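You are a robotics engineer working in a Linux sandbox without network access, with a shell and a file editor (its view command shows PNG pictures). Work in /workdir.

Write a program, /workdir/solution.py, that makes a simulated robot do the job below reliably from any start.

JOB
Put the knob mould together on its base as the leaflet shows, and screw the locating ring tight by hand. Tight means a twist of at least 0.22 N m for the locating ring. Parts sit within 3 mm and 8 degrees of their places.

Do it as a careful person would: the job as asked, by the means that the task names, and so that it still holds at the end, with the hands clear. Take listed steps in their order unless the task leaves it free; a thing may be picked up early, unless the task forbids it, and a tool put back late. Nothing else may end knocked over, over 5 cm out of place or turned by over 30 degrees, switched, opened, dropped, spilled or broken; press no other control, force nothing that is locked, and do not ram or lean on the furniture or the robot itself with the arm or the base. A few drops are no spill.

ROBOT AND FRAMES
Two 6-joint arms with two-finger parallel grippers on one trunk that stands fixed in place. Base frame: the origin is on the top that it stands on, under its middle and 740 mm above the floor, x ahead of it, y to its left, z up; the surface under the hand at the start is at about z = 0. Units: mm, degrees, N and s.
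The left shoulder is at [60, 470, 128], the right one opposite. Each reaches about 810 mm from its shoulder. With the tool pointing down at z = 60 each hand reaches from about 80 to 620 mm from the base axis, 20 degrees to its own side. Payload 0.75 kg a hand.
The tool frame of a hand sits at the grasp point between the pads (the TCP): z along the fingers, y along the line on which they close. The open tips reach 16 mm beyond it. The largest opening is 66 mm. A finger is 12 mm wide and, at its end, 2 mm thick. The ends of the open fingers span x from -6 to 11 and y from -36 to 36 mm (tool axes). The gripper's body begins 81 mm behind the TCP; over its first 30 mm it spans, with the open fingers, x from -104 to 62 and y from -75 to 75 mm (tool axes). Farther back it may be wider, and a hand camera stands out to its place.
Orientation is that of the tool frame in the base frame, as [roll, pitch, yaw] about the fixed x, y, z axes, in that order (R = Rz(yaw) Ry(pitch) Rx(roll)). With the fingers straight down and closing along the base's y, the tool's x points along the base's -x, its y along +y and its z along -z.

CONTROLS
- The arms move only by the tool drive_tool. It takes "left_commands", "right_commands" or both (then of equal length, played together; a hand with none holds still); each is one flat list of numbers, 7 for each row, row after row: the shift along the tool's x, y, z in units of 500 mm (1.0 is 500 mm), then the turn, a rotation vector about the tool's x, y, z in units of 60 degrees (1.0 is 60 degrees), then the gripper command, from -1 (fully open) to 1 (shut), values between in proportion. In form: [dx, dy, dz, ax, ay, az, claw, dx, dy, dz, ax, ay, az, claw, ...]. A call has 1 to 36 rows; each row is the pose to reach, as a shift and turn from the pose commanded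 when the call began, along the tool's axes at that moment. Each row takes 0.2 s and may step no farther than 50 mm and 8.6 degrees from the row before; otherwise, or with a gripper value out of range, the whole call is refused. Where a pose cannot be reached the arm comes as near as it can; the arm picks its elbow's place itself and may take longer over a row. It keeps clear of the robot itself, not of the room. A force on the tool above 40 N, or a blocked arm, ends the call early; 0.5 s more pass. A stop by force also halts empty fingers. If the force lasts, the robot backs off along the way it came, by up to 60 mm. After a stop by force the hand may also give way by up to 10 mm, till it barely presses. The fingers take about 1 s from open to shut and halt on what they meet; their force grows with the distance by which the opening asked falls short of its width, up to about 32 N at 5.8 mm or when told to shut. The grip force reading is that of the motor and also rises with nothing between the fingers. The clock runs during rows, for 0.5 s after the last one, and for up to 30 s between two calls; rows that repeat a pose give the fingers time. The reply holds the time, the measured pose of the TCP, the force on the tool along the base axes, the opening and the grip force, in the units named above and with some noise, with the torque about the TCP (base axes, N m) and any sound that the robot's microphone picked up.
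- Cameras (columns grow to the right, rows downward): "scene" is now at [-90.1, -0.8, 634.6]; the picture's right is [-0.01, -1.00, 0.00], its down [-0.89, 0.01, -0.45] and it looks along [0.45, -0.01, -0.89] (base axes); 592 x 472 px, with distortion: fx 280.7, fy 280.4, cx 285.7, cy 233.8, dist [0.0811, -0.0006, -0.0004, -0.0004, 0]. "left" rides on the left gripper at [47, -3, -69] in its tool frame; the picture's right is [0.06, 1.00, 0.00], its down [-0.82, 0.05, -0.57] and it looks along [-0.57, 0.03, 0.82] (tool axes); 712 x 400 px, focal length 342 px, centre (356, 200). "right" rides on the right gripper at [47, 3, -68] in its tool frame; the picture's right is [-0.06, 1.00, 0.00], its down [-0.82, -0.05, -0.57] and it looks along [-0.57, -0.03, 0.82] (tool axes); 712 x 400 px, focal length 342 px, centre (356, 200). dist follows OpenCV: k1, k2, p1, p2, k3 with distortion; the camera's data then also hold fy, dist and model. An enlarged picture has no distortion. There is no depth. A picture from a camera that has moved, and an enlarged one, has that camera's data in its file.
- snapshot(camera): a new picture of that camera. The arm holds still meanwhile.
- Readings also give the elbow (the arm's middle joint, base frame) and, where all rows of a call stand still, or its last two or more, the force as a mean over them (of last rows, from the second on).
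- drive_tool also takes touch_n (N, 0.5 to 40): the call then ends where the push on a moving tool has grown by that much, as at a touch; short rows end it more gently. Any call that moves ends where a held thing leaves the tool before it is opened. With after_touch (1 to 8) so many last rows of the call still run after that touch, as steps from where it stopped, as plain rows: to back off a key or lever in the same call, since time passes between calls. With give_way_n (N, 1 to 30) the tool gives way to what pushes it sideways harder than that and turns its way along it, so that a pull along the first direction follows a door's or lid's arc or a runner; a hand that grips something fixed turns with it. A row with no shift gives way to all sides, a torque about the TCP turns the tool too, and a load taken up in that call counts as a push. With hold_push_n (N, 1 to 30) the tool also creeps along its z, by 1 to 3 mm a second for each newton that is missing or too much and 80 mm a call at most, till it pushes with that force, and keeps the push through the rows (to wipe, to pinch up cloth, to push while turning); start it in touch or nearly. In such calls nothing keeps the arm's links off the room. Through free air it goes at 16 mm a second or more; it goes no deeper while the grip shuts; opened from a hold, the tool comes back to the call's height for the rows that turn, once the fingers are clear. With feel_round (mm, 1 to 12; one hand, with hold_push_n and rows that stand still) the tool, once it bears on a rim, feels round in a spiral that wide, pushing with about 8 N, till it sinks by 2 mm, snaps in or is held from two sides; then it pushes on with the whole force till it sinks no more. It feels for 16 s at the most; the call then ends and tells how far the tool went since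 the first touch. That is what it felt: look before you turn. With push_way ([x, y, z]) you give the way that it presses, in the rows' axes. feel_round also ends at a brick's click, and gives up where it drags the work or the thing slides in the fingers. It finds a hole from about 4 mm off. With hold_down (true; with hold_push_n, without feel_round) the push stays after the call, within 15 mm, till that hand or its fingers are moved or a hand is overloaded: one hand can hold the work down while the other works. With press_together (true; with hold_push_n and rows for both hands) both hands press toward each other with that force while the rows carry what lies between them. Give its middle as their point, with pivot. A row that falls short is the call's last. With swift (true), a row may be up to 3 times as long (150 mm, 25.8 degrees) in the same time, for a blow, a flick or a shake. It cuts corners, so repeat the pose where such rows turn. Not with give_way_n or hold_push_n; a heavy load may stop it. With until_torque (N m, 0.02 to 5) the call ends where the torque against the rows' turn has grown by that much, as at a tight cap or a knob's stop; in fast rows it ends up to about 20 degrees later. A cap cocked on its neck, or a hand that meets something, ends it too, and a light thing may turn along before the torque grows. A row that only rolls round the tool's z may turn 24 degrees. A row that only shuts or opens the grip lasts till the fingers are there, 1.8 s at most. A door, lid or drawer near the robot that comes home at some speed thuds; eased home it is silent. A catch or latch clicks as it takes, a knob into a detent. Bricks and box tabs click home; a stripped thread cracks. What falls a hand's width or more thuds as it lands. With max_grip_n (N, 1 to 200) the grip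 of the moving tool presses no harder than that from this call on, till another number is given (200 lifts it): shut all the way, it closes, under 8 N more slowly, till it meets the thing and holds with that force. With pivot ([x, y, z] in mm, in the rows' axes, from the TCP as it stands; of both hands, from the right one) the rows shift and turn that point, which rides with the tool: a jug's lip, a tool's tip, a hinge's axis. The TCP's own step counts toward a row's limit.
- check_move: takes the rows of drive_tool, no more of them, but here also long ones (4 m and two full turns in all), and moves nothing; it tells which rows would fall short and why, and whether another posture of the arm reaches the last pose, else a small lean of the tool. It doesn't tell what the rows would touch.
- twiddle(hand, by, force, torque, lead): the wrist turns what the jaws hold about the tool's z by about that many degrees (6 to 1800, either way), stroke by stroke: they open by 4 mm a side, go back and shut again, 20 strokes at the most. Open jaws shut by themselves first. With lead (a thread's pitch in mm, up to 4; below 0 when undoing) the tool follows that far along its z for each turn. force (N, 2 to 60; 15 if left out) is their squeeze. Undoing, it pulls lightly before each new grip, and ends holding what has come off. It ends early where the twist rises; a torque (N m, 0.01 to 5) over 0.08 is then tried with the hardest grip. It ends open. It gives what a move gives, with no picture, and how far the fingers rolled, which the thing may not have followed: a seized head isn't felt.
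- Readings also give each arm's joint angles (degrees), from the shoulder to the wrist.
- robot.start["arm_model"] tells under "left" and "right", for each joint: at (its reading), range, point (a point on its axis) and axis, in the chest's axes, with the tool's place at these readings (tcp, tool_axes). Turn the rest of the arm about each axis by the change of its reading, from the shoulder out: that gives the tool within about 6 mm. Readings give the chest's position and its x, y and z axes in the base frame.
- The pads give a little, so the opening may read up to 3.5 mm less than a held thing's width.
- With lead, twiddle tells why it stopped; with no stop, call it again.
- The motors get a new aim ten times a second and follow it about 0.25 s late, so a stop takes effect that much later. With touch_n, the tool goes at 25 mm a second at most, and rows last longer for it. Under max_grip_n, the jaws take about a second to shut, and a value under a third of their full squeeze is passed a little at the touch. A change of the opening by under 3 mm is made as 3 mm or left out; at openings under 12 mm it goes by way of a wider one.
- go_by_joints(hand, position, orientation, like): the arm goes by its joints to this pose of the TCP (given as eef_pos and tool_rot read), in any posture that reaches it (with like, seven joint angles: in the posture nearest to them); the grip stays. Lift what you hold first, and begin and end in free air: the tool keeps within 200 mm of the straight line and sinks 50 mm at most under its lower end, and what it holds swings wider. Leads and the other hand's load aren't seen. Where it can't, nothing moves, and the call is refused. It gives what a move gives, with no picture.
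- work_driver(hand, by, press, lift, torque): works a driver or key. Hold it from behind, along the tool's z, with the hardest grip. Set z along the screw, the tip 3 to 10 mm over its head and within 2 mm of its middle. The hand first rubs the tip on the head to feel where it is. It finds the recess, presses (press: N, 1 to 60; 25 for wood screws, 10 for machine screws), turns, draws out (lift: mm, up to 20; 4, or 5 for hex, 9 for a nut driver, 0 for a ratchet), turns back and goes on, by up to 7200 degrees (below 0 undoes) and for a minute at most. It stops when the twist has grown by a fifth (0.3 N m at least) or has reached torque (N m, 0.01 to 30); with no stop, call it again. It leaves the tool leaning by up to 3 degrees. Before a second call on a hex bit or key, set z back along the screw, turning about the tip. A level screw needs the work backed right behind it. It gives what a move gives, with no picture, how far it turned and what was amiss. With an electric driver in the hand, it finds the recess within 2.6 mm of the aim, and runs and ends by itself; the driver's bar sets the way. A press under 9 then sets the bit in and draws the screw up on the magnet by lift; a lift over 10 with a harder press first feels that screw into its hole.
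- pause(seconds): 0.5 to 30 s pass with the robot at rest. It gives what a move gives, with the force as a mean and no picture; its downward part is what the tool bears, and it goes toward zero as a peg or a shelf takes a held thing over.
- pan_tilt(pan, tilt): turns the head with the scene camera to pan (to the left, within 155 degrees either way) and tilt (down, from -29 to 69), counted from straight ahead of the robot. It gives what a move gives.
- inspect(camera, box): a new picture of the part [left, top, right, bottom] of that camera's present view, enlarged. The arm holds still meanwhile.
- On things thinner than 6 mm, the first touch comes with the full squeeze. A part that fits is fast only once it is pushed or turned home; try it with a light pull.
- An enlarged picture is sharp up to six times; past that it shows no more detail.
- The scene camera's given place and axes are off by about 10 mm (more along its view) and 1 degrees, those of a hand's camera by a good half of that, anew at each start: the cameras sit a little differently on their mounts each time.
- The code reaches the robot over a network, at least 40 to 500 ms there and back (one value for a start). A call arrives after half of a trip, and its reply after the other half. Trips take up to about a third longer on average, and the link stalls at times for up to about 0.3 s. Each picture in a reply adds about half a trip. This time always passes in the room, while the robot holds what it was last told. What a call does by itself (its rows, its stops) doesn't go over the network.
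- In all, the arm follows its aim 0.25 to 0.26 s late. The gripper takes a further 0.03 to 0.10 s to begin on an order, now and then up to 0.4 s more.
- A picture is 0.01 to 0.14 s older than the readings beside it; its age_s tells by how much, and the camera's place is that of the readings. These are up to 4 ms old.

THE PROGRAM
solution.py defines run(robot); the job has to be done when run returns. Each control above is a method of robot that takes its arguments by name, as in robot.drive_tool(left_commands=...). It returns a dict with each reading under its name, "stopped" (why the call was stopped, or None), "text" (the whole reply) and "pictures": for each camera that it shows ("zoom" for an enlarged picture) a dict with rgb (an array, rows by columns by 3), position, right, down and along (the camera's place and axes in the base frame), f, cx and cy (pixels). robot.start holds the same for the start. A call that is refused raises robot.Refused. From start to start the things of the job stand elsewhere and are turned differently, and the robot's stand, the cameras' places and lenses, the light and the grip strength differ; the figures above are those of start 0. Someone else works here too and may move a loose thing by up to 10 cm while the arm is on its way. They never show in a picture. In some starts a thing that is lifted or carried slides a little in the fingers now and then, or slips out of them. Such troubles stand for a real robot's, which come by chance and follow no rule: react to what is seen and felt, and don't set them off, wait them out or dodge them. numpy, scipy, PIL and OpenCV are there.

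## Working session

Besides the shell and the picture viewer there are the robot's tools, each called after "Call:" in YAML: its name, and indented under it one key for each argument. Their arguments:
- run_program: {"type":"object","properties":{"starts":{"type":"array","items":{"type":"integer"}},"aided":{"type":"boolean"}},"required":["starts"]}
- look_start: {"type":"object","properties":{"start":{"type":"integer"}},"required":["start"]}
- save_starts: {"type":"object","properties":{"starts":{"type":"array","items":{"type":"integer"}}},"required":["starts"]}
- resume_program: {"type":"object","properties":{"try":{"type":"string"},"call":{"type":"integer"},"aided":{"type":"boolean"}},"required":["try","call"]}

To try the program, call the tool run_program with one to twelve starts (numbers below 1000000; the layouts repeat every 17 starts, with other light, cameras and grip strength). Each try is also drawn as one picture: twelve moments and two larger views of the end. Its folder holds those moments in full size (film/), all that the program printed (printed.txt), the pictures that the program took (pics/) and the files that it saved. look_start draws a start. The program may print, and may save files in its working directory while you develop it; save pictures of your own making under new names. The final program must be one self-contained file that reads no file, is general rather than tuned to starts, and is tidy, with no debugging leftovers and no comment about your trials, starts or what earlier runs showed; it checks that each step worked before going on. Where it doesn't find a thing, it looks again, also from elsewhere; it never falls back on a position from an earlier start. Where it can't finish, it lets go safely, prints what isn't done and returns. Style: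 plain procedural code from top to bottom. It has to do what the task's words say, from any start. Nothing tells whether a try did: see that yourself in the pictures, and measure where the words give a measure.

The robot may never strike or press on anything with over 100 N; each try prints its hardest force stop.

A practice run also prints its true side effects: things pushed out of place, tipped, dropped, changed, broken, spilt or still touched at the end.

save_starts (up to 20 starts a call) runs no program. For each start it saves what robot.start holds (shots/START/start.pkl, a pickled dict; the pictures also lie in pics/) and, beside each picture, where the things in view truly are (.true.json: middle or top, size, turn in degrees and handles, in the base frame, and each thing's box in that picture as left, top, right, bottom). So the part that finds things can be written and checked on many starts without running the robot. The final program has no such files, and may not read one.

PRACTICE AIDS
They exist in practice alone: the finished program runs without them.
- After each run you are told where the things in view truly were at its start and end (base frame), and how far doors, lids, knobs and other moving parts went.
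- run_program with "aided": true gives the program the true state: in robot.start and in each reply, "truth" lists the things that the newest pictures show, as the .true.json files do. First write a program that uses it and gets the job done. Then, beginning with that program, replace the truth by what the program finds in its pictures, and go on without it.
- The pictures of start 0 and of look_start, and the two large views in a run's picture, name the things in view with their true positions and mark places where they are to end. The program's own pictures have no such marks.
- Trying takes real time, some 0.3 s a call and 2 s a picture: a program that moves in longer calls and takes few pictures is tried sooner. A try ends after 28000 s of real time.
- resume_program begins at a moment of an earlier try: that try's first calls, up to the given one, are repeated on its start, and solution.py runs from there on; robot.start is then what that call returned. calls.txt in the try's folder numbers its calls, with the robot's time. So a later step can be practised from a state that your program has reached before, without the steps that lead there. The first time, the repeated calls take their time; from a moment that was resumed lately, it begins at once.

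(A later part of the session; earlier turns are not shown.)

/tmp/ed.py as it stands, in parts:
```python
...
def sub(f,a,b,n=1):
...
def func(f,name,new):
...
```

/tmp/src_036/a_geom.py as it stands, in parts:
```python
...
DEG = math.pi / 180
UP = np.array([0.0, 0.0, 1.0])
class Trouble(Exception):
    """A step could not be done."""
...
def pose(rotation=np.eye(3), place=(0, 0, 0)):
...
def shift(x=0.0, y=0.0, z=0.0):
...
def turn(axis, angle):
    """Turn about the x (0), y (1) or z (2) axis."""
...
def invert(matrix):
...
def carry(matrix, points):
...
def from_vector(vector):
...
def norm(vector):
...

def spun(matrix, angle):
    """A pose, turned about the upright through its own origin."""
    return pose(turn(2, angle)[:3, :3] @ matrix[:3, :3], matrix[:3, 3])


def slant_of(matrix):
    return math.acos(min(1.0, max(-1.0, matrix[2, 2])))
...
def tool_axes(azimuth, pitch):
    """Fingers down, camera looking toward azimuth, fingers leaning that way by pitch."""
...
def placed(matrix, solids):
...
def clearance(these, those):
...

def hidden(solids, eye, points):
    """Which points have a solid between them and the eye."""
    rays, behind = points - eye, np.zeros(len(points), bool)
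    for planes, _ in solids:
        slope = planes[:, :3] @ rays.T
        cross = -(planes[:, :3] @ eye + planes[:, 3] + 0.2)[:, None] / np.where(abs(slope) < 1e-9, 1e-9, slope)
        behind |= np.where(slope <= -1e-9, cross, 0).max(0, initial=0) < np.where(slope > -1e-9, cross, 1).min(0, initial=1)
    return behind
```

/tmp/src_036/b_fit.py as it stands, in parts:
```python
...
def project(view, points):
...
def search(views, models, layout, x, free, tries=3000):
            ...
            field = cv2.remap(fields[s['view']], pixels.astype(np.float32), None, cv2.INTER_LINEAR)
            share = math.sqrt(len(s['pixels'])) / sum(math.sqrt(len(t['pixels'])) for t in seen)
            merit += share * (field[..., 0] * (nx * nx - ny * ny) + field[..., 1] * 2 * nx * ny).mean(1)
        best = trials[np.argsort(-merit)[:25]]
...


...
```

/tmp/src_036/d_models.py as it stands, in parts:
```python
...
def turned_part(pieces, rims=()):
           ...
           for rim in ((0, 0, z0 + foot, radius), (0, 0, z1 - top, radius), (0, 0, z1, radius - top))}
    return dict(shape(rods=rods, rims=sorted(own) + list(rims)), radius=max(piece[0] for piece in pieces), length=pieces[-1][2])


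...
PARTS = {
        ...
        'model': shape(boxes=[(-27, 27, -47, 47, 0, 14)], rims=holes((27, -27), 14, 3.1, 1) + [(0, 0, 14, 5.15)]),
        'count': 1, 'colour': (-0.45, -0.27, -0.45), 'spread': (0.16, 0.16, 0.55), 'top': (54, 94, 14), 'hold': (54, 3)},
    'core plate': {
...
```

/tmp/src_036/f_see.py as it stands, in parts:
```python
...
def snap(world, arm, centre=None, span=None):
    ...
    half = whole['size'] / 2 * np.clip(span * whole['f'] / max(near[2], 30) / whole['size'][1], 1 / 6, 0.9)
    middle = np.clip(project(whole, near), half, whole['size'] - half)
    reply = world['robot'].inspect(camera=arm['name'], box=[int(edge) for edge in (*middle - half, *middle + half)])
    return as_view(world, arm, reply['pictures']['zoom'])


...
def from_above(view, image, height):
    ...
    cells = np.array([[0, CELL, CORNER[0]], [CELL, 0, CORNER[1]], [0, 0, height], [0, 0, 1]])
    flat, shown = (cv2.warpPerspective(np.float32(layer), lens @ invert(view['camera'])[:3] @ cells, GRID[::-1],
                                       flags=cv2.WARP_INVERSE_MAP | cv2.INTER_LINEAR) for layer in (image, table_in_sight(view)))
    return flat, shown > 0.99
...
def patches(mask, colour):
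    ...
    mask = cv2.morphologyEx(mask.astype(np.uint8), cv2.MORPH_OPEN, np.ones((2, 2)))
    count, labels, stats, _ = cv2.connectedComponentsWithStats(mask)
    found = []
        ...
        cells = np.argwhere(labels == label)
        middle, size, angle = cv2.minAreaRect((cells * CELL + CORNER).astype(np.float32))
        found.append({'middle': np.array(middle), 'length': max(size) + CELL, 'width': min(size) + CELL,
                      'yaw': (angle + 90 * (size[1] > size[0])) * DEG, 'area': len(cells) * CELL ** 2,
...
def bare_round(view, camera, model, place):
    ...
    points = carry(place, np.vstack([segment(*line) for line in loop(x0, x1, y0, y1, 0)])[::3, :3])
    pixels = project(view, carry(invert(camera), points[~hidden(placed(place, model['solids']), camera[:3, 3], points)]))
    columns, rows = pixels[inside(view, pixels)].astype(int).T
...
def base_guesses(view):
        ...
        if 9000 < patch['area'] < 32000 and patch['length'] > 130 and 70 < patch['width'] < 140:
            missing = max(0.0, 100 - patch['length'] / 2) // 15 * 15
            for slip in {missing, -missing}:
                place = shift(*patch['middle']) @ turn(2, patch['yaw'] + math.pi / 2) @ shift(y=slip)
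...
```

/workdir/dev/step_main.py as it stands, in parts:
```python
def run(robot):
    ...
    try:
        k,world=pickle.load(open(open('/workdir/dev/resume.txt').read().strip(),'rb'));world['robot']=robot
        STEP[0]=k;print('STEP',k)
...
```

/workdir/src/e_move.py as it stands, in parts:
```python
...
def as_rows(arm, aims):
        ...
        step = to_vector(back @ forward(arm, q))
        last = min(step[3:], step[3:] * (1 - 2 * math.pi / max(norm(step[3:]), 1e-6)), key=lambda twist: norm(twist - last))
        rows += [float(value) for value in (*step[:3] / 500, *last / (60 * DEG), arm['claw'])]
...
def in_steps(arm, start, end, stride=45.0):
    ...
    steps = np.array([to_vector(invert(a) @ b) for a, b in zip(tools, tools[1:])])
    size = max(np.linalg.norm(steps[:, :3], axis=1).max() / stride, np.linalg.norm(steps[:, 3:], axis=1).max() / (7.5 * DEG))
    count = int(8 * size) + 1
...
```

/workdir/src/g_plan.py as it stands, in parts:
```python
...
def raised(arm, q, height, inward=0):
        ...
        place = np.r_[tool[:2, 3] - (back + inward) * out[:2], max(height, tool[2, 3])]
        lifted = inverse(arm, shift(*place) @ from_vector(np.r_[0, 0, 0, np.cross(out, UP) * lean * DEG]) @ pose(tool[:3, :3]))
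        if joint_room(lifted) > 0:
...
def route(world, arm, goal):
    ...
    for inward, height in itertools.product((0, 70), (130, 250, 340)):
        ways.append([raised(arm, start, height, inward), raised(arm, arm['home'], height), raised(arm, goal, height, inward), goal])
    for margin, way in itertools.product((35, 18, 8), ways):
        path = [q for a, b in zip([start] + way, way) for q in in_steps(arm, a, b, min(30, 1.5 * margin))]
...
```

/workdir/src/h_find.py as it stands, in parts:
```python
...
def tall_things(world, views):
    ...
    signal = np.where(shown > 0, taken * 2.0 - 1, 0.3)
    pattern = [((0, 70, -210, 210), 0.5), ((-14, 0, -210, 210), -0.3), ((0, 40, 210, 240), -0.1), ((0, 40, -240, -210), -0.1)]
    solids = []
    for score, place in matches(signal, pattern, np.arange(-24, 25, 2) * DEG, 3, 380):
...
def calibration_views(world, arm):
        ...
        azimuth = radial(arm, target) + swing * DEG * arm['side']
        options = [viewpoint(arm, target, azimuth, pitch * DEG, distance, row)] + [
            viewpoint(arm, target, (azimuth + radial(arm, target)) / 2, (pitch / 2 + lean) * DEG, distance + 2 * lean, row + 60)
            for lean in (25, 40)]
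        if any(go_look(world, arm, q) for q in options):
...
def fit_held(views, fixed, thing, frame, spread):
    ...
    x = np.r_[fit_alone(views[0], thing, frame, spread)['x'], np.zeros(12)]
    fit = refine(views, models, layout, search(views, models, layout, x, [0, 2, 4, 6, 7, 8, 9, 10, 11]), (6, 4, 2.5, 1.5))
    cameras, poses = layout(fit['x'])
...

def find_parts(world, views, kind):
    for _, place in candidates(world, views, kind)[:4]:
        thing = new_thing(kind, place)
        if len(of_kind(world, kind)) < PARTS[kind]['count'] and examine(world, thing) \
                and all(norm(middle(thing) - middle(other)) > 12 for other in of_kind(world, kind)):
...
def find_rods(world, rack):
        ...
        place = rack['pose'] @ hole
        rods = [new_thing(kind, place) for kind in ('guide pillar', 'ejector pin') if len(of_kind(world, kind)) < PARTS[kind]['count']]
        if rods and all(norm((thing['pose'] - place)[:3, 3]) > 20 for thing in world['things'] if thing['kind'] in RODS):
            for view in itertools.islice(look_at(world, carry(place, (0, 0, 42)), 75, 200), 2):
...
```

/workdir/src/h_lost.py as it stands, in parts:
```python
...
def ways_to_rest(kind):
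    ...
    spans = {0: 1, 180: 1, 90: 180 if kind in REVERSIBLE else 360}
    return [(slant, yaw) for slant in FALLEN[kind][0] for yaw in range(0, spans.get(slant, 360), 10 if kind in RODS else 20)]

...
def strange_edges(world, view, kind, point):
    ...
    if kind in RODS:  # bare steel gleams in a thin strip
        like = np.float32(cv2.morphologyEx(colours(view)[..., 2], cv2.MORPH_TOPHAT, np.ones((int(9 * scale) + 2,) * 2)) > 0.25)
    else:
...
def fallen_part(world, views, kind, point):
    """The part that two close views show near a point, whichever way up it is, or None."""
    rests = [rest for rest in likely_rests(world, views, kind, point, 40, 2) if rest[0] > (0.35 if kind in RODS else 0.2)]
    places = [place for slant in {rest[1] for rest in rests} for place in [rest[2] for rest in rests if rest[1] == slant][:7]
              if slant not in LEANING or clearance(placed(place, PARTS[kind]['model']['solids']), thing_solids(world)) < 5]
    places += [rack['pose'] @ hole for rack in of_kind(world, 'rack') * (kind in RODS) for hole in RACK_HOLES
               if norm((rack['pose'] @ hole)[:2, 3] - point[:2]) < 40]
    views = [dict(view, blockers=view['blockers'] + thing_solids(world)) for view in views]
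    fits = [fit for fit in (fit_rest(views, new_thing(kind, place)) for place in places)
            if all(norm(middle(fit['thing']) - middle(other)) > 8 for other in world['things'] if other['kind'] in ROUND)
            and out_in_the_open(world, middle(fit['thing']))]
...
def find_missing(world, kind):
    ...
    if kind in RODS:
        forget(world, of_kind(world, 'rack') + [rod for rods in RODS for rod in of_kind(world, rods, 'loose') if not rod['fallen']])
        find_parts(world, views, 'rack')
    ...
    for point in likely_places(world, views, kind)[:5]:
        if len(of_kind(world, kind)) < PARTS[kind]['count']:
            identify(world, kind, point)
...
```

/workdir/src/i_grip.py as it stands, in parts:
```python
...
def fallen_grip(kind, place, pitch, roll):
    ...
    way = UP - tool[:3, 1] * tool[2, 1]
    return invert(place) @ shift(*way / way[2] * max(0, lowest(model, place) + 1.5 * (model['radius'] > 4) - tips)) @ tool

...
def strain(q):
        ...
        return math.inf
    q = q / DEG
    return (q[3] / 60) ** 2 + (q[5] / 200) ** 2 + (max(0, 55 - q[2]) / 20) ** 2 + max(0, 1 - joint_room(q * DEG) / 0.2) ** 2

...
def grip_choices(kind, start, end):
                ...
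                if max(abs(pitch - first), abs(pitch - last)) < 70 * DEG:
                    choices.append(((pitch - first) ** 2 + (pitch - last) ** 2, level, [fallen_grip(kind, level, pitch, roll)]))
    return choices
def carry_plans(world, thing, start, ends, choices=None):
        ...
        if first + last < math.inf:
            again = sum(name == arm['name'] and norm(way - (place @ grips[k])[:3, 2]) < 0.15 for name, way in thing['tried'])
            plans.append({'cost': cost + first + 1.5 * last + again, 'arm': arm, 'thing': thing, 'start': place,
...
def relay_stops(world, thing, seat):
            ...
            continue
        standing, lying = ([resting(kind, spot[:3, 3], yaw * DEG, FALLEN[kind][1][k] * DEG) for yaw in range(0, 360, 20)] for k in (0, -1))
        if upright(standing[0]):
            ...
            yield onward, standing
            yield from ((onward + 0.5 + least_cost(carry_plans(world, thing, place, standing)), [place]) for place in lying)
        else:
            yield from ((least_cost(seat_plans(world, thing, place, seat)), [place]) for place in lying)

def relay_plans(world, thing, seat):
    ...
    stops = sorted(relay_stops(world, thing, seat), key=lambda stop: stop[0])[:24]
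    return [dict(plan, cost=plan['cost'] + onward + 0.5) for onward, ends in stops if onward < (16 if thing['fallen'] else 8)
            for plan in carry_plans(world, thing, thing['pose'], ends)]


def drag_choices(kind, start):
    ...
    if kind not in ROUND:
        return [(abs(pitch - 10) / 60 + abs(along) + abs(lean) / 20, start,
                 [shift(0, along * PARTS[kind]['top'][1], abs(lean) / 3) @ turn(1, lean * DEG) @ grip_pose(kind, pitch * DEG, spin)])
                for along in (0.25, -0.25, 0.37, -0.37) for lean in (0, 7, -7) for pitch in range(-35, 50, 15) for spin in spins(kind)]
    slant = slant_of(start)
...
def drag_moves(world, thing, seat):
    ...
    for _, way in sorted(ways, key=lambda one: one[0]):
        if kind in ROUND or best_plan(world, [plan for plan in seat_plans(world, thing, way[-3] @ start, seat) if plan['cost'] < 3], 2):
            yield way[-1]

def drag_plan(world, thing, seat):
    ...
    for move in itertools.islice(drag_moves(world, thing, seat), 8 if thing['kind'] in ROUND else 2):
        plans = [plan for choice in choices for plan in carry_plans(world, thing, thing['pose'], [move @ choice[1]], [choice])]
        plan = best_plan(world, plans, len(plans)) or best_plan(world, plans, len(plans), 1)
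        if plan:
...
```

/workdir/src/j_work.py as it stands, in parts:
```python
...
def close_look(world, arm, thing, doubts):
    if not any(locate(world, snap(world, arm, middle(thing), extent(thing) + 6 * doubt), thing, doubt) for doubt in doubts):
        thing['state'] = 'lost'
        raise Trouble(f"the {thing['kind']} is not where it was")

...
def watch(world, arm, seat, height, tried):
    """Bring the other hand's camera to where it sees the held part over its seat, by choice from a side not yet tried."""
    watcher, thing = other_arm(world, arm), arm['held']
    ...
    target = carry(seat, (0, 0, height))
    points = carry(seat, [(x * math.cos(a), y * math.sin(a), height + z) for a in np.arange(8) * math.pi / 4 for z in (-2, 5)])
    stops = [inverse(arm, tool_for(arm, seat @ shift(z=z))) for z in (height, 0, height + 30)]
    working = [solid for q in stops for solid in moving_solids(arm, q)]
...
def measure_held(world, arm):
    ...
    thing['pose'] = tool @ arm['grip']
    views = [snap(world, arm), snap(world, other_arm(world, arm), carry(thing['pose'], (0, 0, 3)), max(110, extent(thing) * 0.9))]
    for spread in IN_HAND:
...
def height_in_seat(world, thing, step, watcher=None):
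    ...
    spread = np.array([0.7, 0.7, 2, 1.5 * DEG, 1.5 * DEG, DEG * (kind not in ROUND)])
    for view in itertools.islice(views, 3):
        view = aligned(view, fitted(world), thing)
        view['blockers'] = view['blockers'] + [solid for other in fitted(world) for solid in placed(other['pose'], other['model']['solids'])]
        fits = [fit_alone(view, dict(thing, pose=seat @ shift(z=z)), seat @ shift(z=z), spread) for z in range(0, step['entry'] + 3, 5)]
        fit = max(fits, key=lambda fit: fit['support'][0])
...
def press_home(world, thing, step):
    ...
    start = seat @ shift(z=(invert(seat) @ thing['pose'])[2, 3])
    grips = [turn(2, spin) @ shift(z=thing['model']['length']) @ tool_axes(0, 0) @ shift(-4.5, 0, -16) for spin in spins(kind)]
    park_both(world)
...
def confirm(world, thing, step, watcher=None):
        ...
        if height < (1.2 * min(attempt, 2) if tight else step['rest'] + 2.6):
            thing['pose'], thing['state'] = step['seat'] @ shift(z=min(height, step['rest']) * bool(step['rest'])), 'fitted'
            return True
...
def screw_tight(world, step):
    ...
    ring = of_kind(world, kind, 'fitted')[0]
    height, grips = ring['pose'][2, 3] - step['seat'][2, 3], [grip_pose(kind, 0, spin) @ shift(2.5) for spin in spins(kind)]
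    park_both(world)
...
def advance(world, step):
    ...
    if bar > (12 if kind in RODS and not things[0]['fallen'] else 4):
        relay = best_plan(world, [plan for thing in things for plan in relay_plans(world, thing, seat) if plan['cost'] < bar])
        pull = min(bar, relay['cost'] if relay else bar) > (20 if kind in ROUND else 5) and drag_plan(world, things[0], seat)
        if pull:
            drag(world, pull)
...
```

```bash
cd /workdir && cat > /tmp/tidy1.py <<'EOF'
import sys;sys.path.insert(0,'/workdir/dev')
from ed import sub,func
sub('a_geom.py','''def spun(matrix, angle):
    """A pose, turned about the upright through its own origin."""
    return pose(turn(2, angle)[:3, :3] @ matrix[:3, :3], matrix[:3, 3])


''','')
func('a_geom.py','hidden','''
def hidden(solids, eye, points):
    """Which points have a solid between them and the eye."""
    ways, behind = points - eye, np.zeros(len(points), bool)
    for planes, _ in solids:
        slope = planes[:, :3] @ ways.T
        cross = -(planes[:, :3] @ eye + planes[:, 3] + 0.2)[:, None] / np.where(abs(slope) < 1e-9, 1e-9, slope)
        enters = np.where(slope <= -1e-9, cross, 0).max(0, initial=0)
        leaves = np.where(slope > -1e-9, cross, 1).min(0, initial=1)
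        behind |= enters < leaves
    return behind
''')
sub('b_fit.py',"            share = math.sqrt(len(s['pixels']))","            weight = math.sqrt(len(s['pixels']))")
sub('b_fit.py',"merit += share * (field","merit += weight * (field")
sub('d_models.py',"""    return dict(shape(rods=rods, rims=sorted(own) + list(rims)), radius=max(piece[0] for piece in pieces), length=pieces[-1][2])""",
"""    model = shape(rods=rods, rims=sorted(own) + list(rims))
    return dict(model, radius=max(piece[0] for piece in pieces), length=pieces[-1][2])""")
import re
p='/workdir/src/d_models.py';s=open(p).read()
s=re.sub(r"\), 'top': (\(\d+, \d+, \d+\)), 'hold'",lambda m:"),\n        'top': "+m.group(1)+", 'hold'",s)
open(p,'w').write(s)
sub('e_move.py',"""        last = min(step[3:], step[3:] * (1 - 2 * math.pi / max(norm(step[3:]), 1e-6)), key=lambda twist: norm(twist - last))""",
"""        long_way = step[3:] * (1 - 2 * math.pi / max(norm(step[3:]), 1e-6))
        last = min(step[3:], long_way, key=lambda twist: norm(twist - last))""")
sub('e_move.py',"""    size = max(np.linalg.norm(steps[:, :3], axis=1).max() / stride, np.linalg.norm(steps[:, 3:], axis=1).max() / (7.5 * DEG))""",
"""    size = max(max(norm(step[:3]) / stride, norm(step[3:]) / (7.5 * DEG)) for step in steps)""")
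sub('f_see.py',"""    flat, shown = (cv2.warpPerspective(np.float32(layer), lens @ invert(view['camera'])[:3] @ cells, GRID[::-1],
                                       flags=cv2.WARP_INVERSE_MAP | cv2.INTER_LINEAR) for layer in (image, table_in_sight(view)))""",
"""    warp, flags = lens @ invert(view['camera'])[:3] @ cells, cv2.WARP_INVERSE_MAP | cv2.INTER_LINEAR
    flat, shown = (cv2.warpPerspective(np.float32(layer), warp, GRID[::-1], flags=flags)
                   for layer in (image, table_in_sight(view)))""")
sub('f_see.py',"""    pixels = project(view, carry(invert(camera), points[~hidden(placed(place, model['solids']), camera[:3, 3], points)]))""",
"""    behind = hidden(placed(place, model['solids']), camera[:3, 3], points)
    pixels = project(view, carry(invert(camera), points[~behind]))""")
sub('f_see.py',"""    middle = np.clip(project(whole, near), half, whole['size'] - half)
    reply = world['robot'].inspect(camera=arm['name'], box=[int(edge) for edge in (*middle - half, *middle + half)])""",
"""    pixel = np.clip(project(whole, near), half, whole['size'] - half)
    reply = world['robot'].inspect(camera=arm['name'], box=[int(edge) for edge in (*pixel - half, *pixel + half)])""")
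sub('f_see.py',"count, labels, stats, _ =","_, labels, stats, _ =")
sub('f_see.py',"""        middle, size, angle = cv2""","""        centre, size, angle = cv2""")
sub('f_see.py',"{'middle': np.array(middle),","{'middle': np.array(centre),")
sub('g_plan.py',"""        lifted = inverse(arm, shift(*place) @ from_vector(np.r_[0, 0, 0, np.cross(out, UP) * lean * DEG]) @ pose(tool[:3, :3]))""",
"""        lifted = inverse(arm, from_vector(np.r_[place, np.cross(out, UP) * lean * DEG]) @ pose(tool[:3, :3]))""")
sub('g_plan.py',"""        ways.append([raised(arm, start, height, inward), raised(arm, arm['home'], height), raised(arm, goal, height, inward), goal])""",
"""        ways.append([raised(arm, start, height, inward), raised(arm, arm['home'], height),
                     raised(arm, goal, height, inward), goal])""")
sub('h_find.py',"""((-14, 0, -210, 210), -0.3), ((0, 40, 210, 240), -0.1)""","""((-14, 0, -210, 210), -0.3),
               ((0, 40, 210, 240), -0.1)""")
sub('h_find.py',"""        options = [viewpoint(arm, target, azimuth, pitch * DEG, distance, row)] + [
            viewpoint(arm, target, (azimuth + radial(arm, target)) / 2, (pitch / 2 + lean) * DEG, distance + 2 * lean, row + 60)
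            for lean in (25, 40)]""","""        halfway = (azimuth + radial(arm, target)) / 2
        options = [viewpoint(arm, target, azimuth, pitch * DEG, distance, row)] + [
            viewpoint(arm, target, halfway, (pitch / 2 + lean) * DEG, distance + 2 * lean, row + 60)
            for lean in (25, 40)]""")
sub('h_find.py',"""    fit = refine(views, models, layout, search(views, models, layout, x, [0, 2, 4, 6, 7, 8, 9, 10, 11]), (6, 4, 2.5, 1.5))""",
"""    x = search(views, models, layout, x, [0, 2, 4, 6, 7, 8, 9, 10, 11])
    fit = refine(views, models, layout, x, (6, 4, 2.5, 1.5))""")
sub('h_find.py',"""        rods = [new_thing(kind, place) for kind in ('guide pillar', 'ejector pin') if len(of_kind(world, kind)) < PARTS[kind]['count']]
        if rods and all(norm((thing['pose'] - place)[:3, 3]) > 20 for thing in world['things'] if thing['kind'] in RODS):""",
"""        rods = [new_thing(kind, place) for kind in RODS[::-1] if missing(world, kind)]
        if rods and all(norm((rod['pose'] - place)[:3, 3]) > 20 for kind in RODS for rod in of_kind(world, kind)):""")
sub('h_find.py','''def find_parts(world''','''def missing(world, kind):
    return len(of_kind(world, kind)) < PARTS[kind]['count']


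def find_parts(world''')
sub('h_find.py',"if len(of_kind(world, kind)) < PARTS[kind]['count'] and examine","if missing(world, kind) and examine")
sub('h_lost.py',"if len(of_kind(world, kind)) < PARTS[kind]['count']:","if missing(world, kind):")
sub('h_lost.py',"""    return [(slant, yaw) for slant in FALLEN[kind][0] for yaw in range(0, spans.get(slant, 360), 10 if kind in RODS else 20)]""",
"""    step = 10 if kind in RODS else 20
    return [(slant, yaw) for slant in FALLEN[kind][0] for yaw in range(0, spans.get(slant, 360), step)]""")
sub('h_lost.py',"""        like = np.float32(cv2.morphologyEx(colours(view)[..., 2], cv2.MORPH_TOPHAT, np.ones((int(9 * scale) + 2,) * 2)) > 0.25)""",
"""        gleam = cv2.morphologyEx(colours(view)[..., 2], cv2.MORPH_TOPHAT, np.ones((int(9 * scale) + 2,) * 2))
        like = np.float32(gleam > 0.25)""")
sub('h_lost.py',"""    rests = [rest for rest in likely_rests(world, views, kind, point, 40, 2) if rest[0] > (0.35 if kind in RODS else 0.2)]
    places = [place for slant in {rest[1] for rest in rests} for place in [rest[2] for rest in rests if rest[1] == slant][:7]
              if slant not in LEANING or clearance(placed(place, PARTS[kind]['model']['solids']), thing_solids(world)) < 5]
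""","""    least, body, solids = 0.35 if kind in RODS else 0.2, PARTS[kind]['model']['solids'], thing_solids(world)
    rests = [rest for rest in likely_rests(world, views, kind, point, 40, 2) if rest[0] > least]
    places = [place for slant in {rest[1] for rest in rests}
              for place in [rest[2] for rest in rests if rest[1] == slant][:7]
              if slant not in LEANING or clearance(placed(place, body), solids) < 5]
""")
sub('h_lost.py',"""    views = [dict(view, blockers=view['blockers'] + thing_solids(world)) for view in views]
""","""    views = [dict(view, blockers=view['blockers'] + solids) for view in views]
    known = [middle(other) for other in world['things'] if other['kind'] in ROUND]
""")
sub('h_lost.py',"""if all(norm(middle(fit['thing']) - middle(other)) > 8 for other in world['things'] if other['kind'] in ROUND)""","""if all(norm(middle(fit['thing']) - other) > 8 for other in known)""")
sub('h_lost.py',"""        forget(world, of_kind(world, 'rack') + [rod for rods in RODS for rod in of_kind(world, rods, 'loose') if not rod['fallen']])""",
"""        standing = [rod for rods in RODS for rod in of_kind(world, rods, 'loose') if not rod['fallen']]
        forget(world, of_kind(world, 'rack') + standing)""")
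sub('i_grip.py',"""    return invert(place) @ shift(*way / way[2] * max(0, lowest(model, place) + 1.5 * (model['radius'] > 4) - tips)) @ tool""",
"""    rise = max(0, lowest(model, place) + 1.5 * (model['radius'] > 4) - tips)
    return invert(place) @ shift(*way / way[2] * rise) @ tool""")
sub('i_grip.py',"""    q = q / DEG
    return (q[3] / 60) ** 2 + (q[5] / 200) ** 2 + (max(0, 55 - q[2]) / 20) ** 2 + max(0, 1 - joint_room(q * DEG) / 0.2) ** 2""",
"""    _, _, elbow, forearm, _, wrist = q / DEG
    stretched, cramped = max(0, 55 - elbow) / 20, max(0, 1 - joint_room(q) / 0.2)
    return (forearm / 60) ** 2 + (wrist / 200) ** 2 + stretched ** 2 + cramped ** 2""")
sub('i_grip.py',"""                    choices.append(((pitch - first) ** 2 + (pitch - last) ** 2, level, [fallen_grip(kind, level, pitch, roll)]))""",
"""                    cost = (pitch - first) ** 2 + (pitch - last) ** 2
                    choices.append((cost, level, [fallen_grip(kind, level, pitch, roll)]))""")
sub('i_grip.py',"""            again = sum(name == arm['name'] and norm(way - (place @ grips[k])[:3, 2]) < 0.15 for name, way in thing['tried'])""",
"""            pointing = (place @ grips[k])[:3, 2]
            again = sum(name == arm['name'] and norm(way - pointing) < 0.15 for name, way in thing['tried'])""")
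sub('i_grip.py',"""        standing, lying = ([resting(kind, spot[:3, 3], yaw * DEG, FALLEN[kind][1][k] * DEG) for yaw in range(0, 360, 20)] for k in (0, -1))""",
"""        standing, lying = ([resting(kind, spot[:3, 3], yaw * DEG, slant * DEG) for yaw in range(0, 360, 20)]
                           for slant in (FALLEN[kind][1][0], FALLEN[kind][1][-1]))""")
sub('i_grip.py',"""            yield from ((onward + 0.5 + least_cost(carry_plans(world, thing, place, standing)), [place]) for place in lying)
        else:
            yield from ((least_cost(seat_plans(world, thing, place, seat)), [place]) for place in lying)""",
"""            for place in lying:
                yield onward + 0.5 + least_cost(carry_plans(world, thing, place, standing)), [place]
        else:
            for place in lying:
                yield least_cost(seat_plans(world, thing, place, seat)), [place]""")
sub('i_grip.py',"""    return [dict(plan, cost=plan['cost'] + onward + 0.5) for onward, ends in stops if onward < (16 if thing['fallen'] else 8)
""","""    return [dict(plan, cost=plan['cost'] + onward + 0.5)
            for onward, ends in stops if onward < (16 if thing['fallen'] else 8)
""")
sub('i_grip.py',"""        return [(abs(pitch - 10) / 60 + abs(along) + abs(lean) / 20, start,
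                 [shift(0, along * PARTS[kind]['top'][1], abs(lean) / 3) @ turn(1, lean * DEG) @ grip_pose(kind, pitch * DEG, spin)])
                for along in (0.25, -0.25, 0.37, -0.37) for lean in (0, 7, -7) for pitch in range(-35, 50, 15) for spin in spins(kind)]""",
"""        length = PARTS[kind]['top'][1]
        return [(abs(pitch - 10) / 60 + abs(along) + abs(lean) / 20, start,
                 [shift(0, along * length, abs(lean) / 3) @ turn(1, lean * DEG) @ grip_pose(kind, pitch * DEG, spin)])
                for along in (0.25, -0.25, 0.37, -0.37) for lean in (0, 7, -7)
                for pitch in range(-35, 50, 15) for spin in spins(kind)]""")
sub('i_grip.py',"""        if kind in ROUND or best_plan(world, [plan for plan in seat_plans(world, thing, way[-3] @ start, seat) if plan['cost'] < 3], 2):
            yield""","""        onward = [] if kind in ROUND else seat_plans(world, thing, way[-3] @ start, seat)
        if kind in ROUND or best_plan(world, [plan for plan in onward if plan['cost'] < 3], 2):
            yield""")
sub('i_grip.py',"""        plans = [plan for choice in choices for plan in carry_plans(world, thing, thing['pose'], [move @ choice[1]], [choice])]""",
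"""        plans = [plan for choice in choices
                 for plan in carry_plans(world, thing, thing['pose'], [move @ choice[1]], [choice])]""")
sub('j_work.py',"""    if not any(locate(world, snap(world, arm, middle(thing), extent(thing) + 6 * doubt), thing, doubt) for doubt in doubts):
        thing['state'] = 'lost'
        raise Trouble(f"the {thing['kind']} is not where it was")""",
"""    for doubt in doubts:
        if locate(world, snap(world, arm, middle(thing), extent(thing) + 6 * doubt), thing, doubt):
            return
    thing['state'] = 'lost'
    raise Trouble(f"the {thing['kind']} is not where it was")""")
sub('j_work.py','''"""Bring the other hand's camera to where it sees the held part over its seat, by choice from a side not yet tried."""''',
'''"""Bring the other hand's camera to where it sees the held part over its seat, by choice from a new side."""''')
sub('j_work.py',"""    points = carry(seat, [(x * math.cos(a), y * math.sin(a), height + z) for a in np.arange(8) * math.pi / 4 for z in (-2, 5)])""",
"""    points = carry(seat, [(x * math.cos(a), y * math.sin(a), height + z)
                          for a in np.arange(8) * math.pi / 4 for z in (-2, 5)])""")
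sub('j_work.py',"""    views = [snap(world, arm), snap(world, other_arm(world, arm), carry(thing['pose'], (0, 0, 3)), max(110, extent(thing) * 0.9))]""",
"""    foot, span = carry(thing['pose'], (0, 0, 3)), max(110, extent(thing) * 0.9)
    views = [snap(world, arm), snap(world, other_arm(world, arm), foot, span)]""")
sub('j_work.py',"""    for view in itertools.islice(views, 3):
        view = aligned(view, fitted(world), thing)
        view['blockers'] = view['blockers'] + [solid for other in fitted(world) for solid in placed(other['pose'], other['model']['solids'])]
        fits = [fit_alone(view, dict(thing, pose=seat @ shift(z=z)), seat @ shift(z=z), spread) for z in range(0, step['entry'] + 3, 5)]""",
"""    mould = [solid for other in fitted(world) for solid in placed(other['pose'], other['model']['solids'])]
    guesses = [seat @ shift(z=z) for z in range(0, step['entry'] + 3, 5)]
    for view in itertools.islice(views, 3):
        view = dict(aligned(view, fitted(world), thing), blockers=view['blockers'] + mould)
        fits = [fit_alone(view, dict(thing, pose=guess), guess, spread) for guess in guesses]""")
sub('j_work.py',"""    grips = [turn(2, spin) @ shift(z=thing['model']['length']) @ tool_axes(0, 0) @ shift(-4.5, 0, -16) for spin in spins(kind)]""",
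"""    on_top = shift(z=thing['model']['length']) @ tool_axes(0, 0) @ shift(-4.5, 0, -16)
    grips = [turn(2, spin) @ on_top for spin in spins(kind)]""")
sub('j_work.py',"""            thing['pose'], thing['state'] = step['seat'] @ shift(z=min(height, step['rest']) * bool(step['rest'])), 'fitted'""",
"""            thing.update(pose=step['seat'] @ shift(z=min(height, step['rest']) if step['rest'] else 0), state='fitted')""")
sub('j_work.py',"""    height, grips = ring['pose'][2, 3] - step['seat'][2, 3], [grip_pose(kind, 0, spin) @ shift(2.5) for spin in spins(kind)]""",
"""    height = ring['pose'][2, 3] - step['seat'][2, 3]
    grips = [grip_pose(kind, 0, spin) @ shift(2.5) for spin in spins(kind)]""")
sub('j_work.py',"""        relay = best_plan(world, [plan for thing in things for plan in relay_plans(world, thing, seat) if plan['cost'] < bar])
        pull = min(bar, relay['cost'] if relay else bar) > (20 if kind in ROUND else 5) and drag_plan(world, things[0], seat)
""","""        relays = [plan for thing in things for plan in relay_plans(world, thing, seat) if plan['cost'] < bar]
        relay = best_plan(world, relays)
        awkward = (relay['cost'] if relay else bar) > (20 if kind in ROUND else 5)
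        pull = awkward and drag_plan(world, things[0], seat)
""")
EOF
python /tmp/tidy1.py && python dev/lint.py | head -8; awk 'length>120 && !/#dev$/ {print FILENAME":"FNR": "$0}' src/*.py; sed -n 60,92p src/d_models.py
```

```text
unused top ['run']
shadows in base_guesses {'missing'}
2271 lines; >120: 0 >130: 0 max 120
once: ['down', 'along', 'position', 'point', 'chest position', 'tcp', 'zoom', ' errors and the base', 'the base is not to be seen', 's view and the watching hand', 'the locating ring is not between the fingers', 'the locating ring does not get tight', 'screw the locating ring tight']
1404 def out_in_the_open(world, point):
1423 and out_in_the_open(world, middle(fit['thing']))]
1452 if merit > 0.12 and out_in_the_open(world, point) and all(norm((point - other)[:2]) > 40 for other in places):
2223 print(f'Clearing the hands again: {trouble}.')
# colour: as colours() gives it; top: width, length and height of what shows from above;
# hold: the width to grip, and the height of the fingertips.
PARTS = {
    'ejector plate': {
        'model': shape(boxes=[(-27, 27, -47, 47, 0, 14)], rims=holes((27, -27), 14, 3.1, 1) + [(0, 0, 14, 5.15)]),
        'count': 1, 'colour': (-0.45, -0.27, -0.45), 'spread': (0.16, 0.16, 0.55),
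        'top': (54, 94, 14), 'hold': (54, 3)},
    'core plate': {
        'model': shape(boxes=[(-27, 27, -80, 80, 0, 18)],
                       rims=holes((27, -27), 18, 12.15, 1) + [(0, 64, 18, 6.15), (0, -64, 18, 6.15)]),
        'count': 1, 'colour': (-0.44, -0.25, 0.8), 'spread': (0.16, 0.11, 0.6),
        'top': (54, 160, 18), 'hold': (54, 3)},
    'cavity plate': {
        'model': shape(boxes=[(-27, 27, -80, 80, 0, 20)], cores=[post(0, 0, 15.5, 20, 26.9)],
                       rims=[(0, 64, 20, 6.15), (0, -64, 20, 6.15), (0, 0, 27, 14.2), (0, 0, 27, 12.2)]),
        'count': 1, 'colour': (-0.13, -0.6, 0.0), 'spread': (0.22, 0.25, 0.9),
        'top': (54, 160, 20), 'hold': (54, 4)},
    'spring': {
        'model': turned_part([(7.38, 0, 18.8, 0.8, 0.75)], holes([0], 18.8, 3.95, 1) + [(0, 0, 0, 4.95)]),
        'count': 2, 'colour': (-1.3, -0.13, -0.15), 'spread': (0.55, 0.2, 0.8),
        'top': (14, 14, 12), 'hold': (15, 5)},
    'core insert': {
        'model': turned_part([(12, 0, 10, 1, 0), (8, 10, 20, 0, 1)], [(0, 0, 20, 3.2), (0, 0, 0, 4.2)]),
        'count': 2, 'colour': (-0.65, 0.55, 0.1), 'spread': (0.22, 0.3, 0.9),
        'top': (22, 22, 12), 'hold': (16, 11.5)},
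    'sprue bush': {
        'model': turned_part([(6, 0, 20, 1, 0), (11, 20, 35, 0, 1)], [(0, 0, 35, 2.5), (0, 0, 0, 4.5)]),
        'count': 1, 'colour': (-0.95, 0.23, 0.1), 'spread': (0.25, 0.18, 0.9),
        'top': (20, 20, 30), 'hold': (22, 28)},
    'locating ring': {
        'model': turned_part([(21.1, 0, 19, 0, 1.1)], [(0, 0, 19, 7), (0, 0, 0, 16.3)]),
        'count': 1, 'colour': (-0.43, -0.27, -0.45), 'spread': (0.16, 0.16, 0.55),
        'top': (40, 40, 16), 'hold': (42, 4)},
```

```bash
cd /workdir && python - <<'EOF'
import sys;sys.path.insert(0,'/workdir/dev')
from ed import sub,func
sub('f_see.py',"""            missing = max(0.0, 100 - patch['length'] / 2) // 15 * 15
            for slip in {missing, -missing}:""","""            unseen = max(0.0, 100 - patch['length'] / 2) // 15 * 15
            for slip in {unseen, -unseen}:""")
EOF
python dev/lint.py | head -3; cat dev/job_main.py; python dev/build.py final; rm -rf /tmp/src_037; cp -r src /tmp/src_037; head -20 solution.py; df -h /workdir | tail -1
```

```text
unused top ['run']
2271 lines; >120: 0 >130: 0 max 120
once: ['down', 'along', 'position', 'point', 'chest position', 'tcp', 'zoom', ' errors and the base', 'the base is not to be seen', 's view and the watching hand', 'the locating ring is not between the fingers', 'the locating ring does not get tight', 'screw the locating ring tight']
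def run(robot):
    np.set_printoptions(precision=2,suppress=True,linewidth=170)
    sys.stdout=open('out.txt','w',buffering=1)
    first=0
    try:
        if robot.start['clock']>1:
            first,world=pickle.load(open(open('/workdir/dev/resume.txt').read().strip(),'rb'));world['robot']=robot
            for t in world['things'][1:]: t.update({**new_thing(t['kind'],t['pose']),**t,'model':PARTS[t['kind']]['model']})
        else:
            world=wake(robot);survey(world)
            print('found',len(world['things'])-1)
        for k,row in enumerate(STEPS+STEPS[-1:]):
            if k<first: continue
            STEP[0]=k;checkpoint(world,'step');print('STEP',k,row[0],round(world['clock']),'fit',SHOWN[0]+1)
            do_step(world,row,advance if k<13 else screw_tight)
        park_both(world)
        print('DONE')
    except Exception as e: traceback.print_exc(file=sys.stdout);print('FAILED',e)
    print('cpu',round(time.process_time()),'mem',resource.getrusage(0).ru_maxrss//1000)
2270 lines
import contextlib
import functools
import itertools
import math

import cv2
import numpy as np
from scipy.optimize import least_squares
from scipy.spatial import ConvexHull
from scipy.spatial.transform import Rotation

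DEG = math.pi / 180
UP = np.array([0.0, 0.0, 1.0])


class Trouble(Exception):
    """A step could not be done."""


# ---------------------------------------------------------------- poses (4 x 4 matrices, mm and radians)
/dev/vda        252G   11G   71G  14% /
```

```bash
cd /workdir && python - <<'EOF'
p='src/a_geom.py';s=open(p).read()
s='''"""Put the knob mould together on its base in the leaflet's order, and screw its locating ring tight.

The hand cameras look over the table, and the base serves to calibrate both arms. One hand then brings each
part to its seat while the other hand's camera watches, and the part is seen to sit home before the next one
is taken. Parts that have been moved or have slipped out are looked for again. run() is at the end.
"""
'''+s
open(p,'w').write(s)
EOF
python dev/build.py final; rm -rf /tmp/src_037; cp -r src /tmp/src_037; cp solution.py /tmp/final_037.py
```

```text
2276 lines
```

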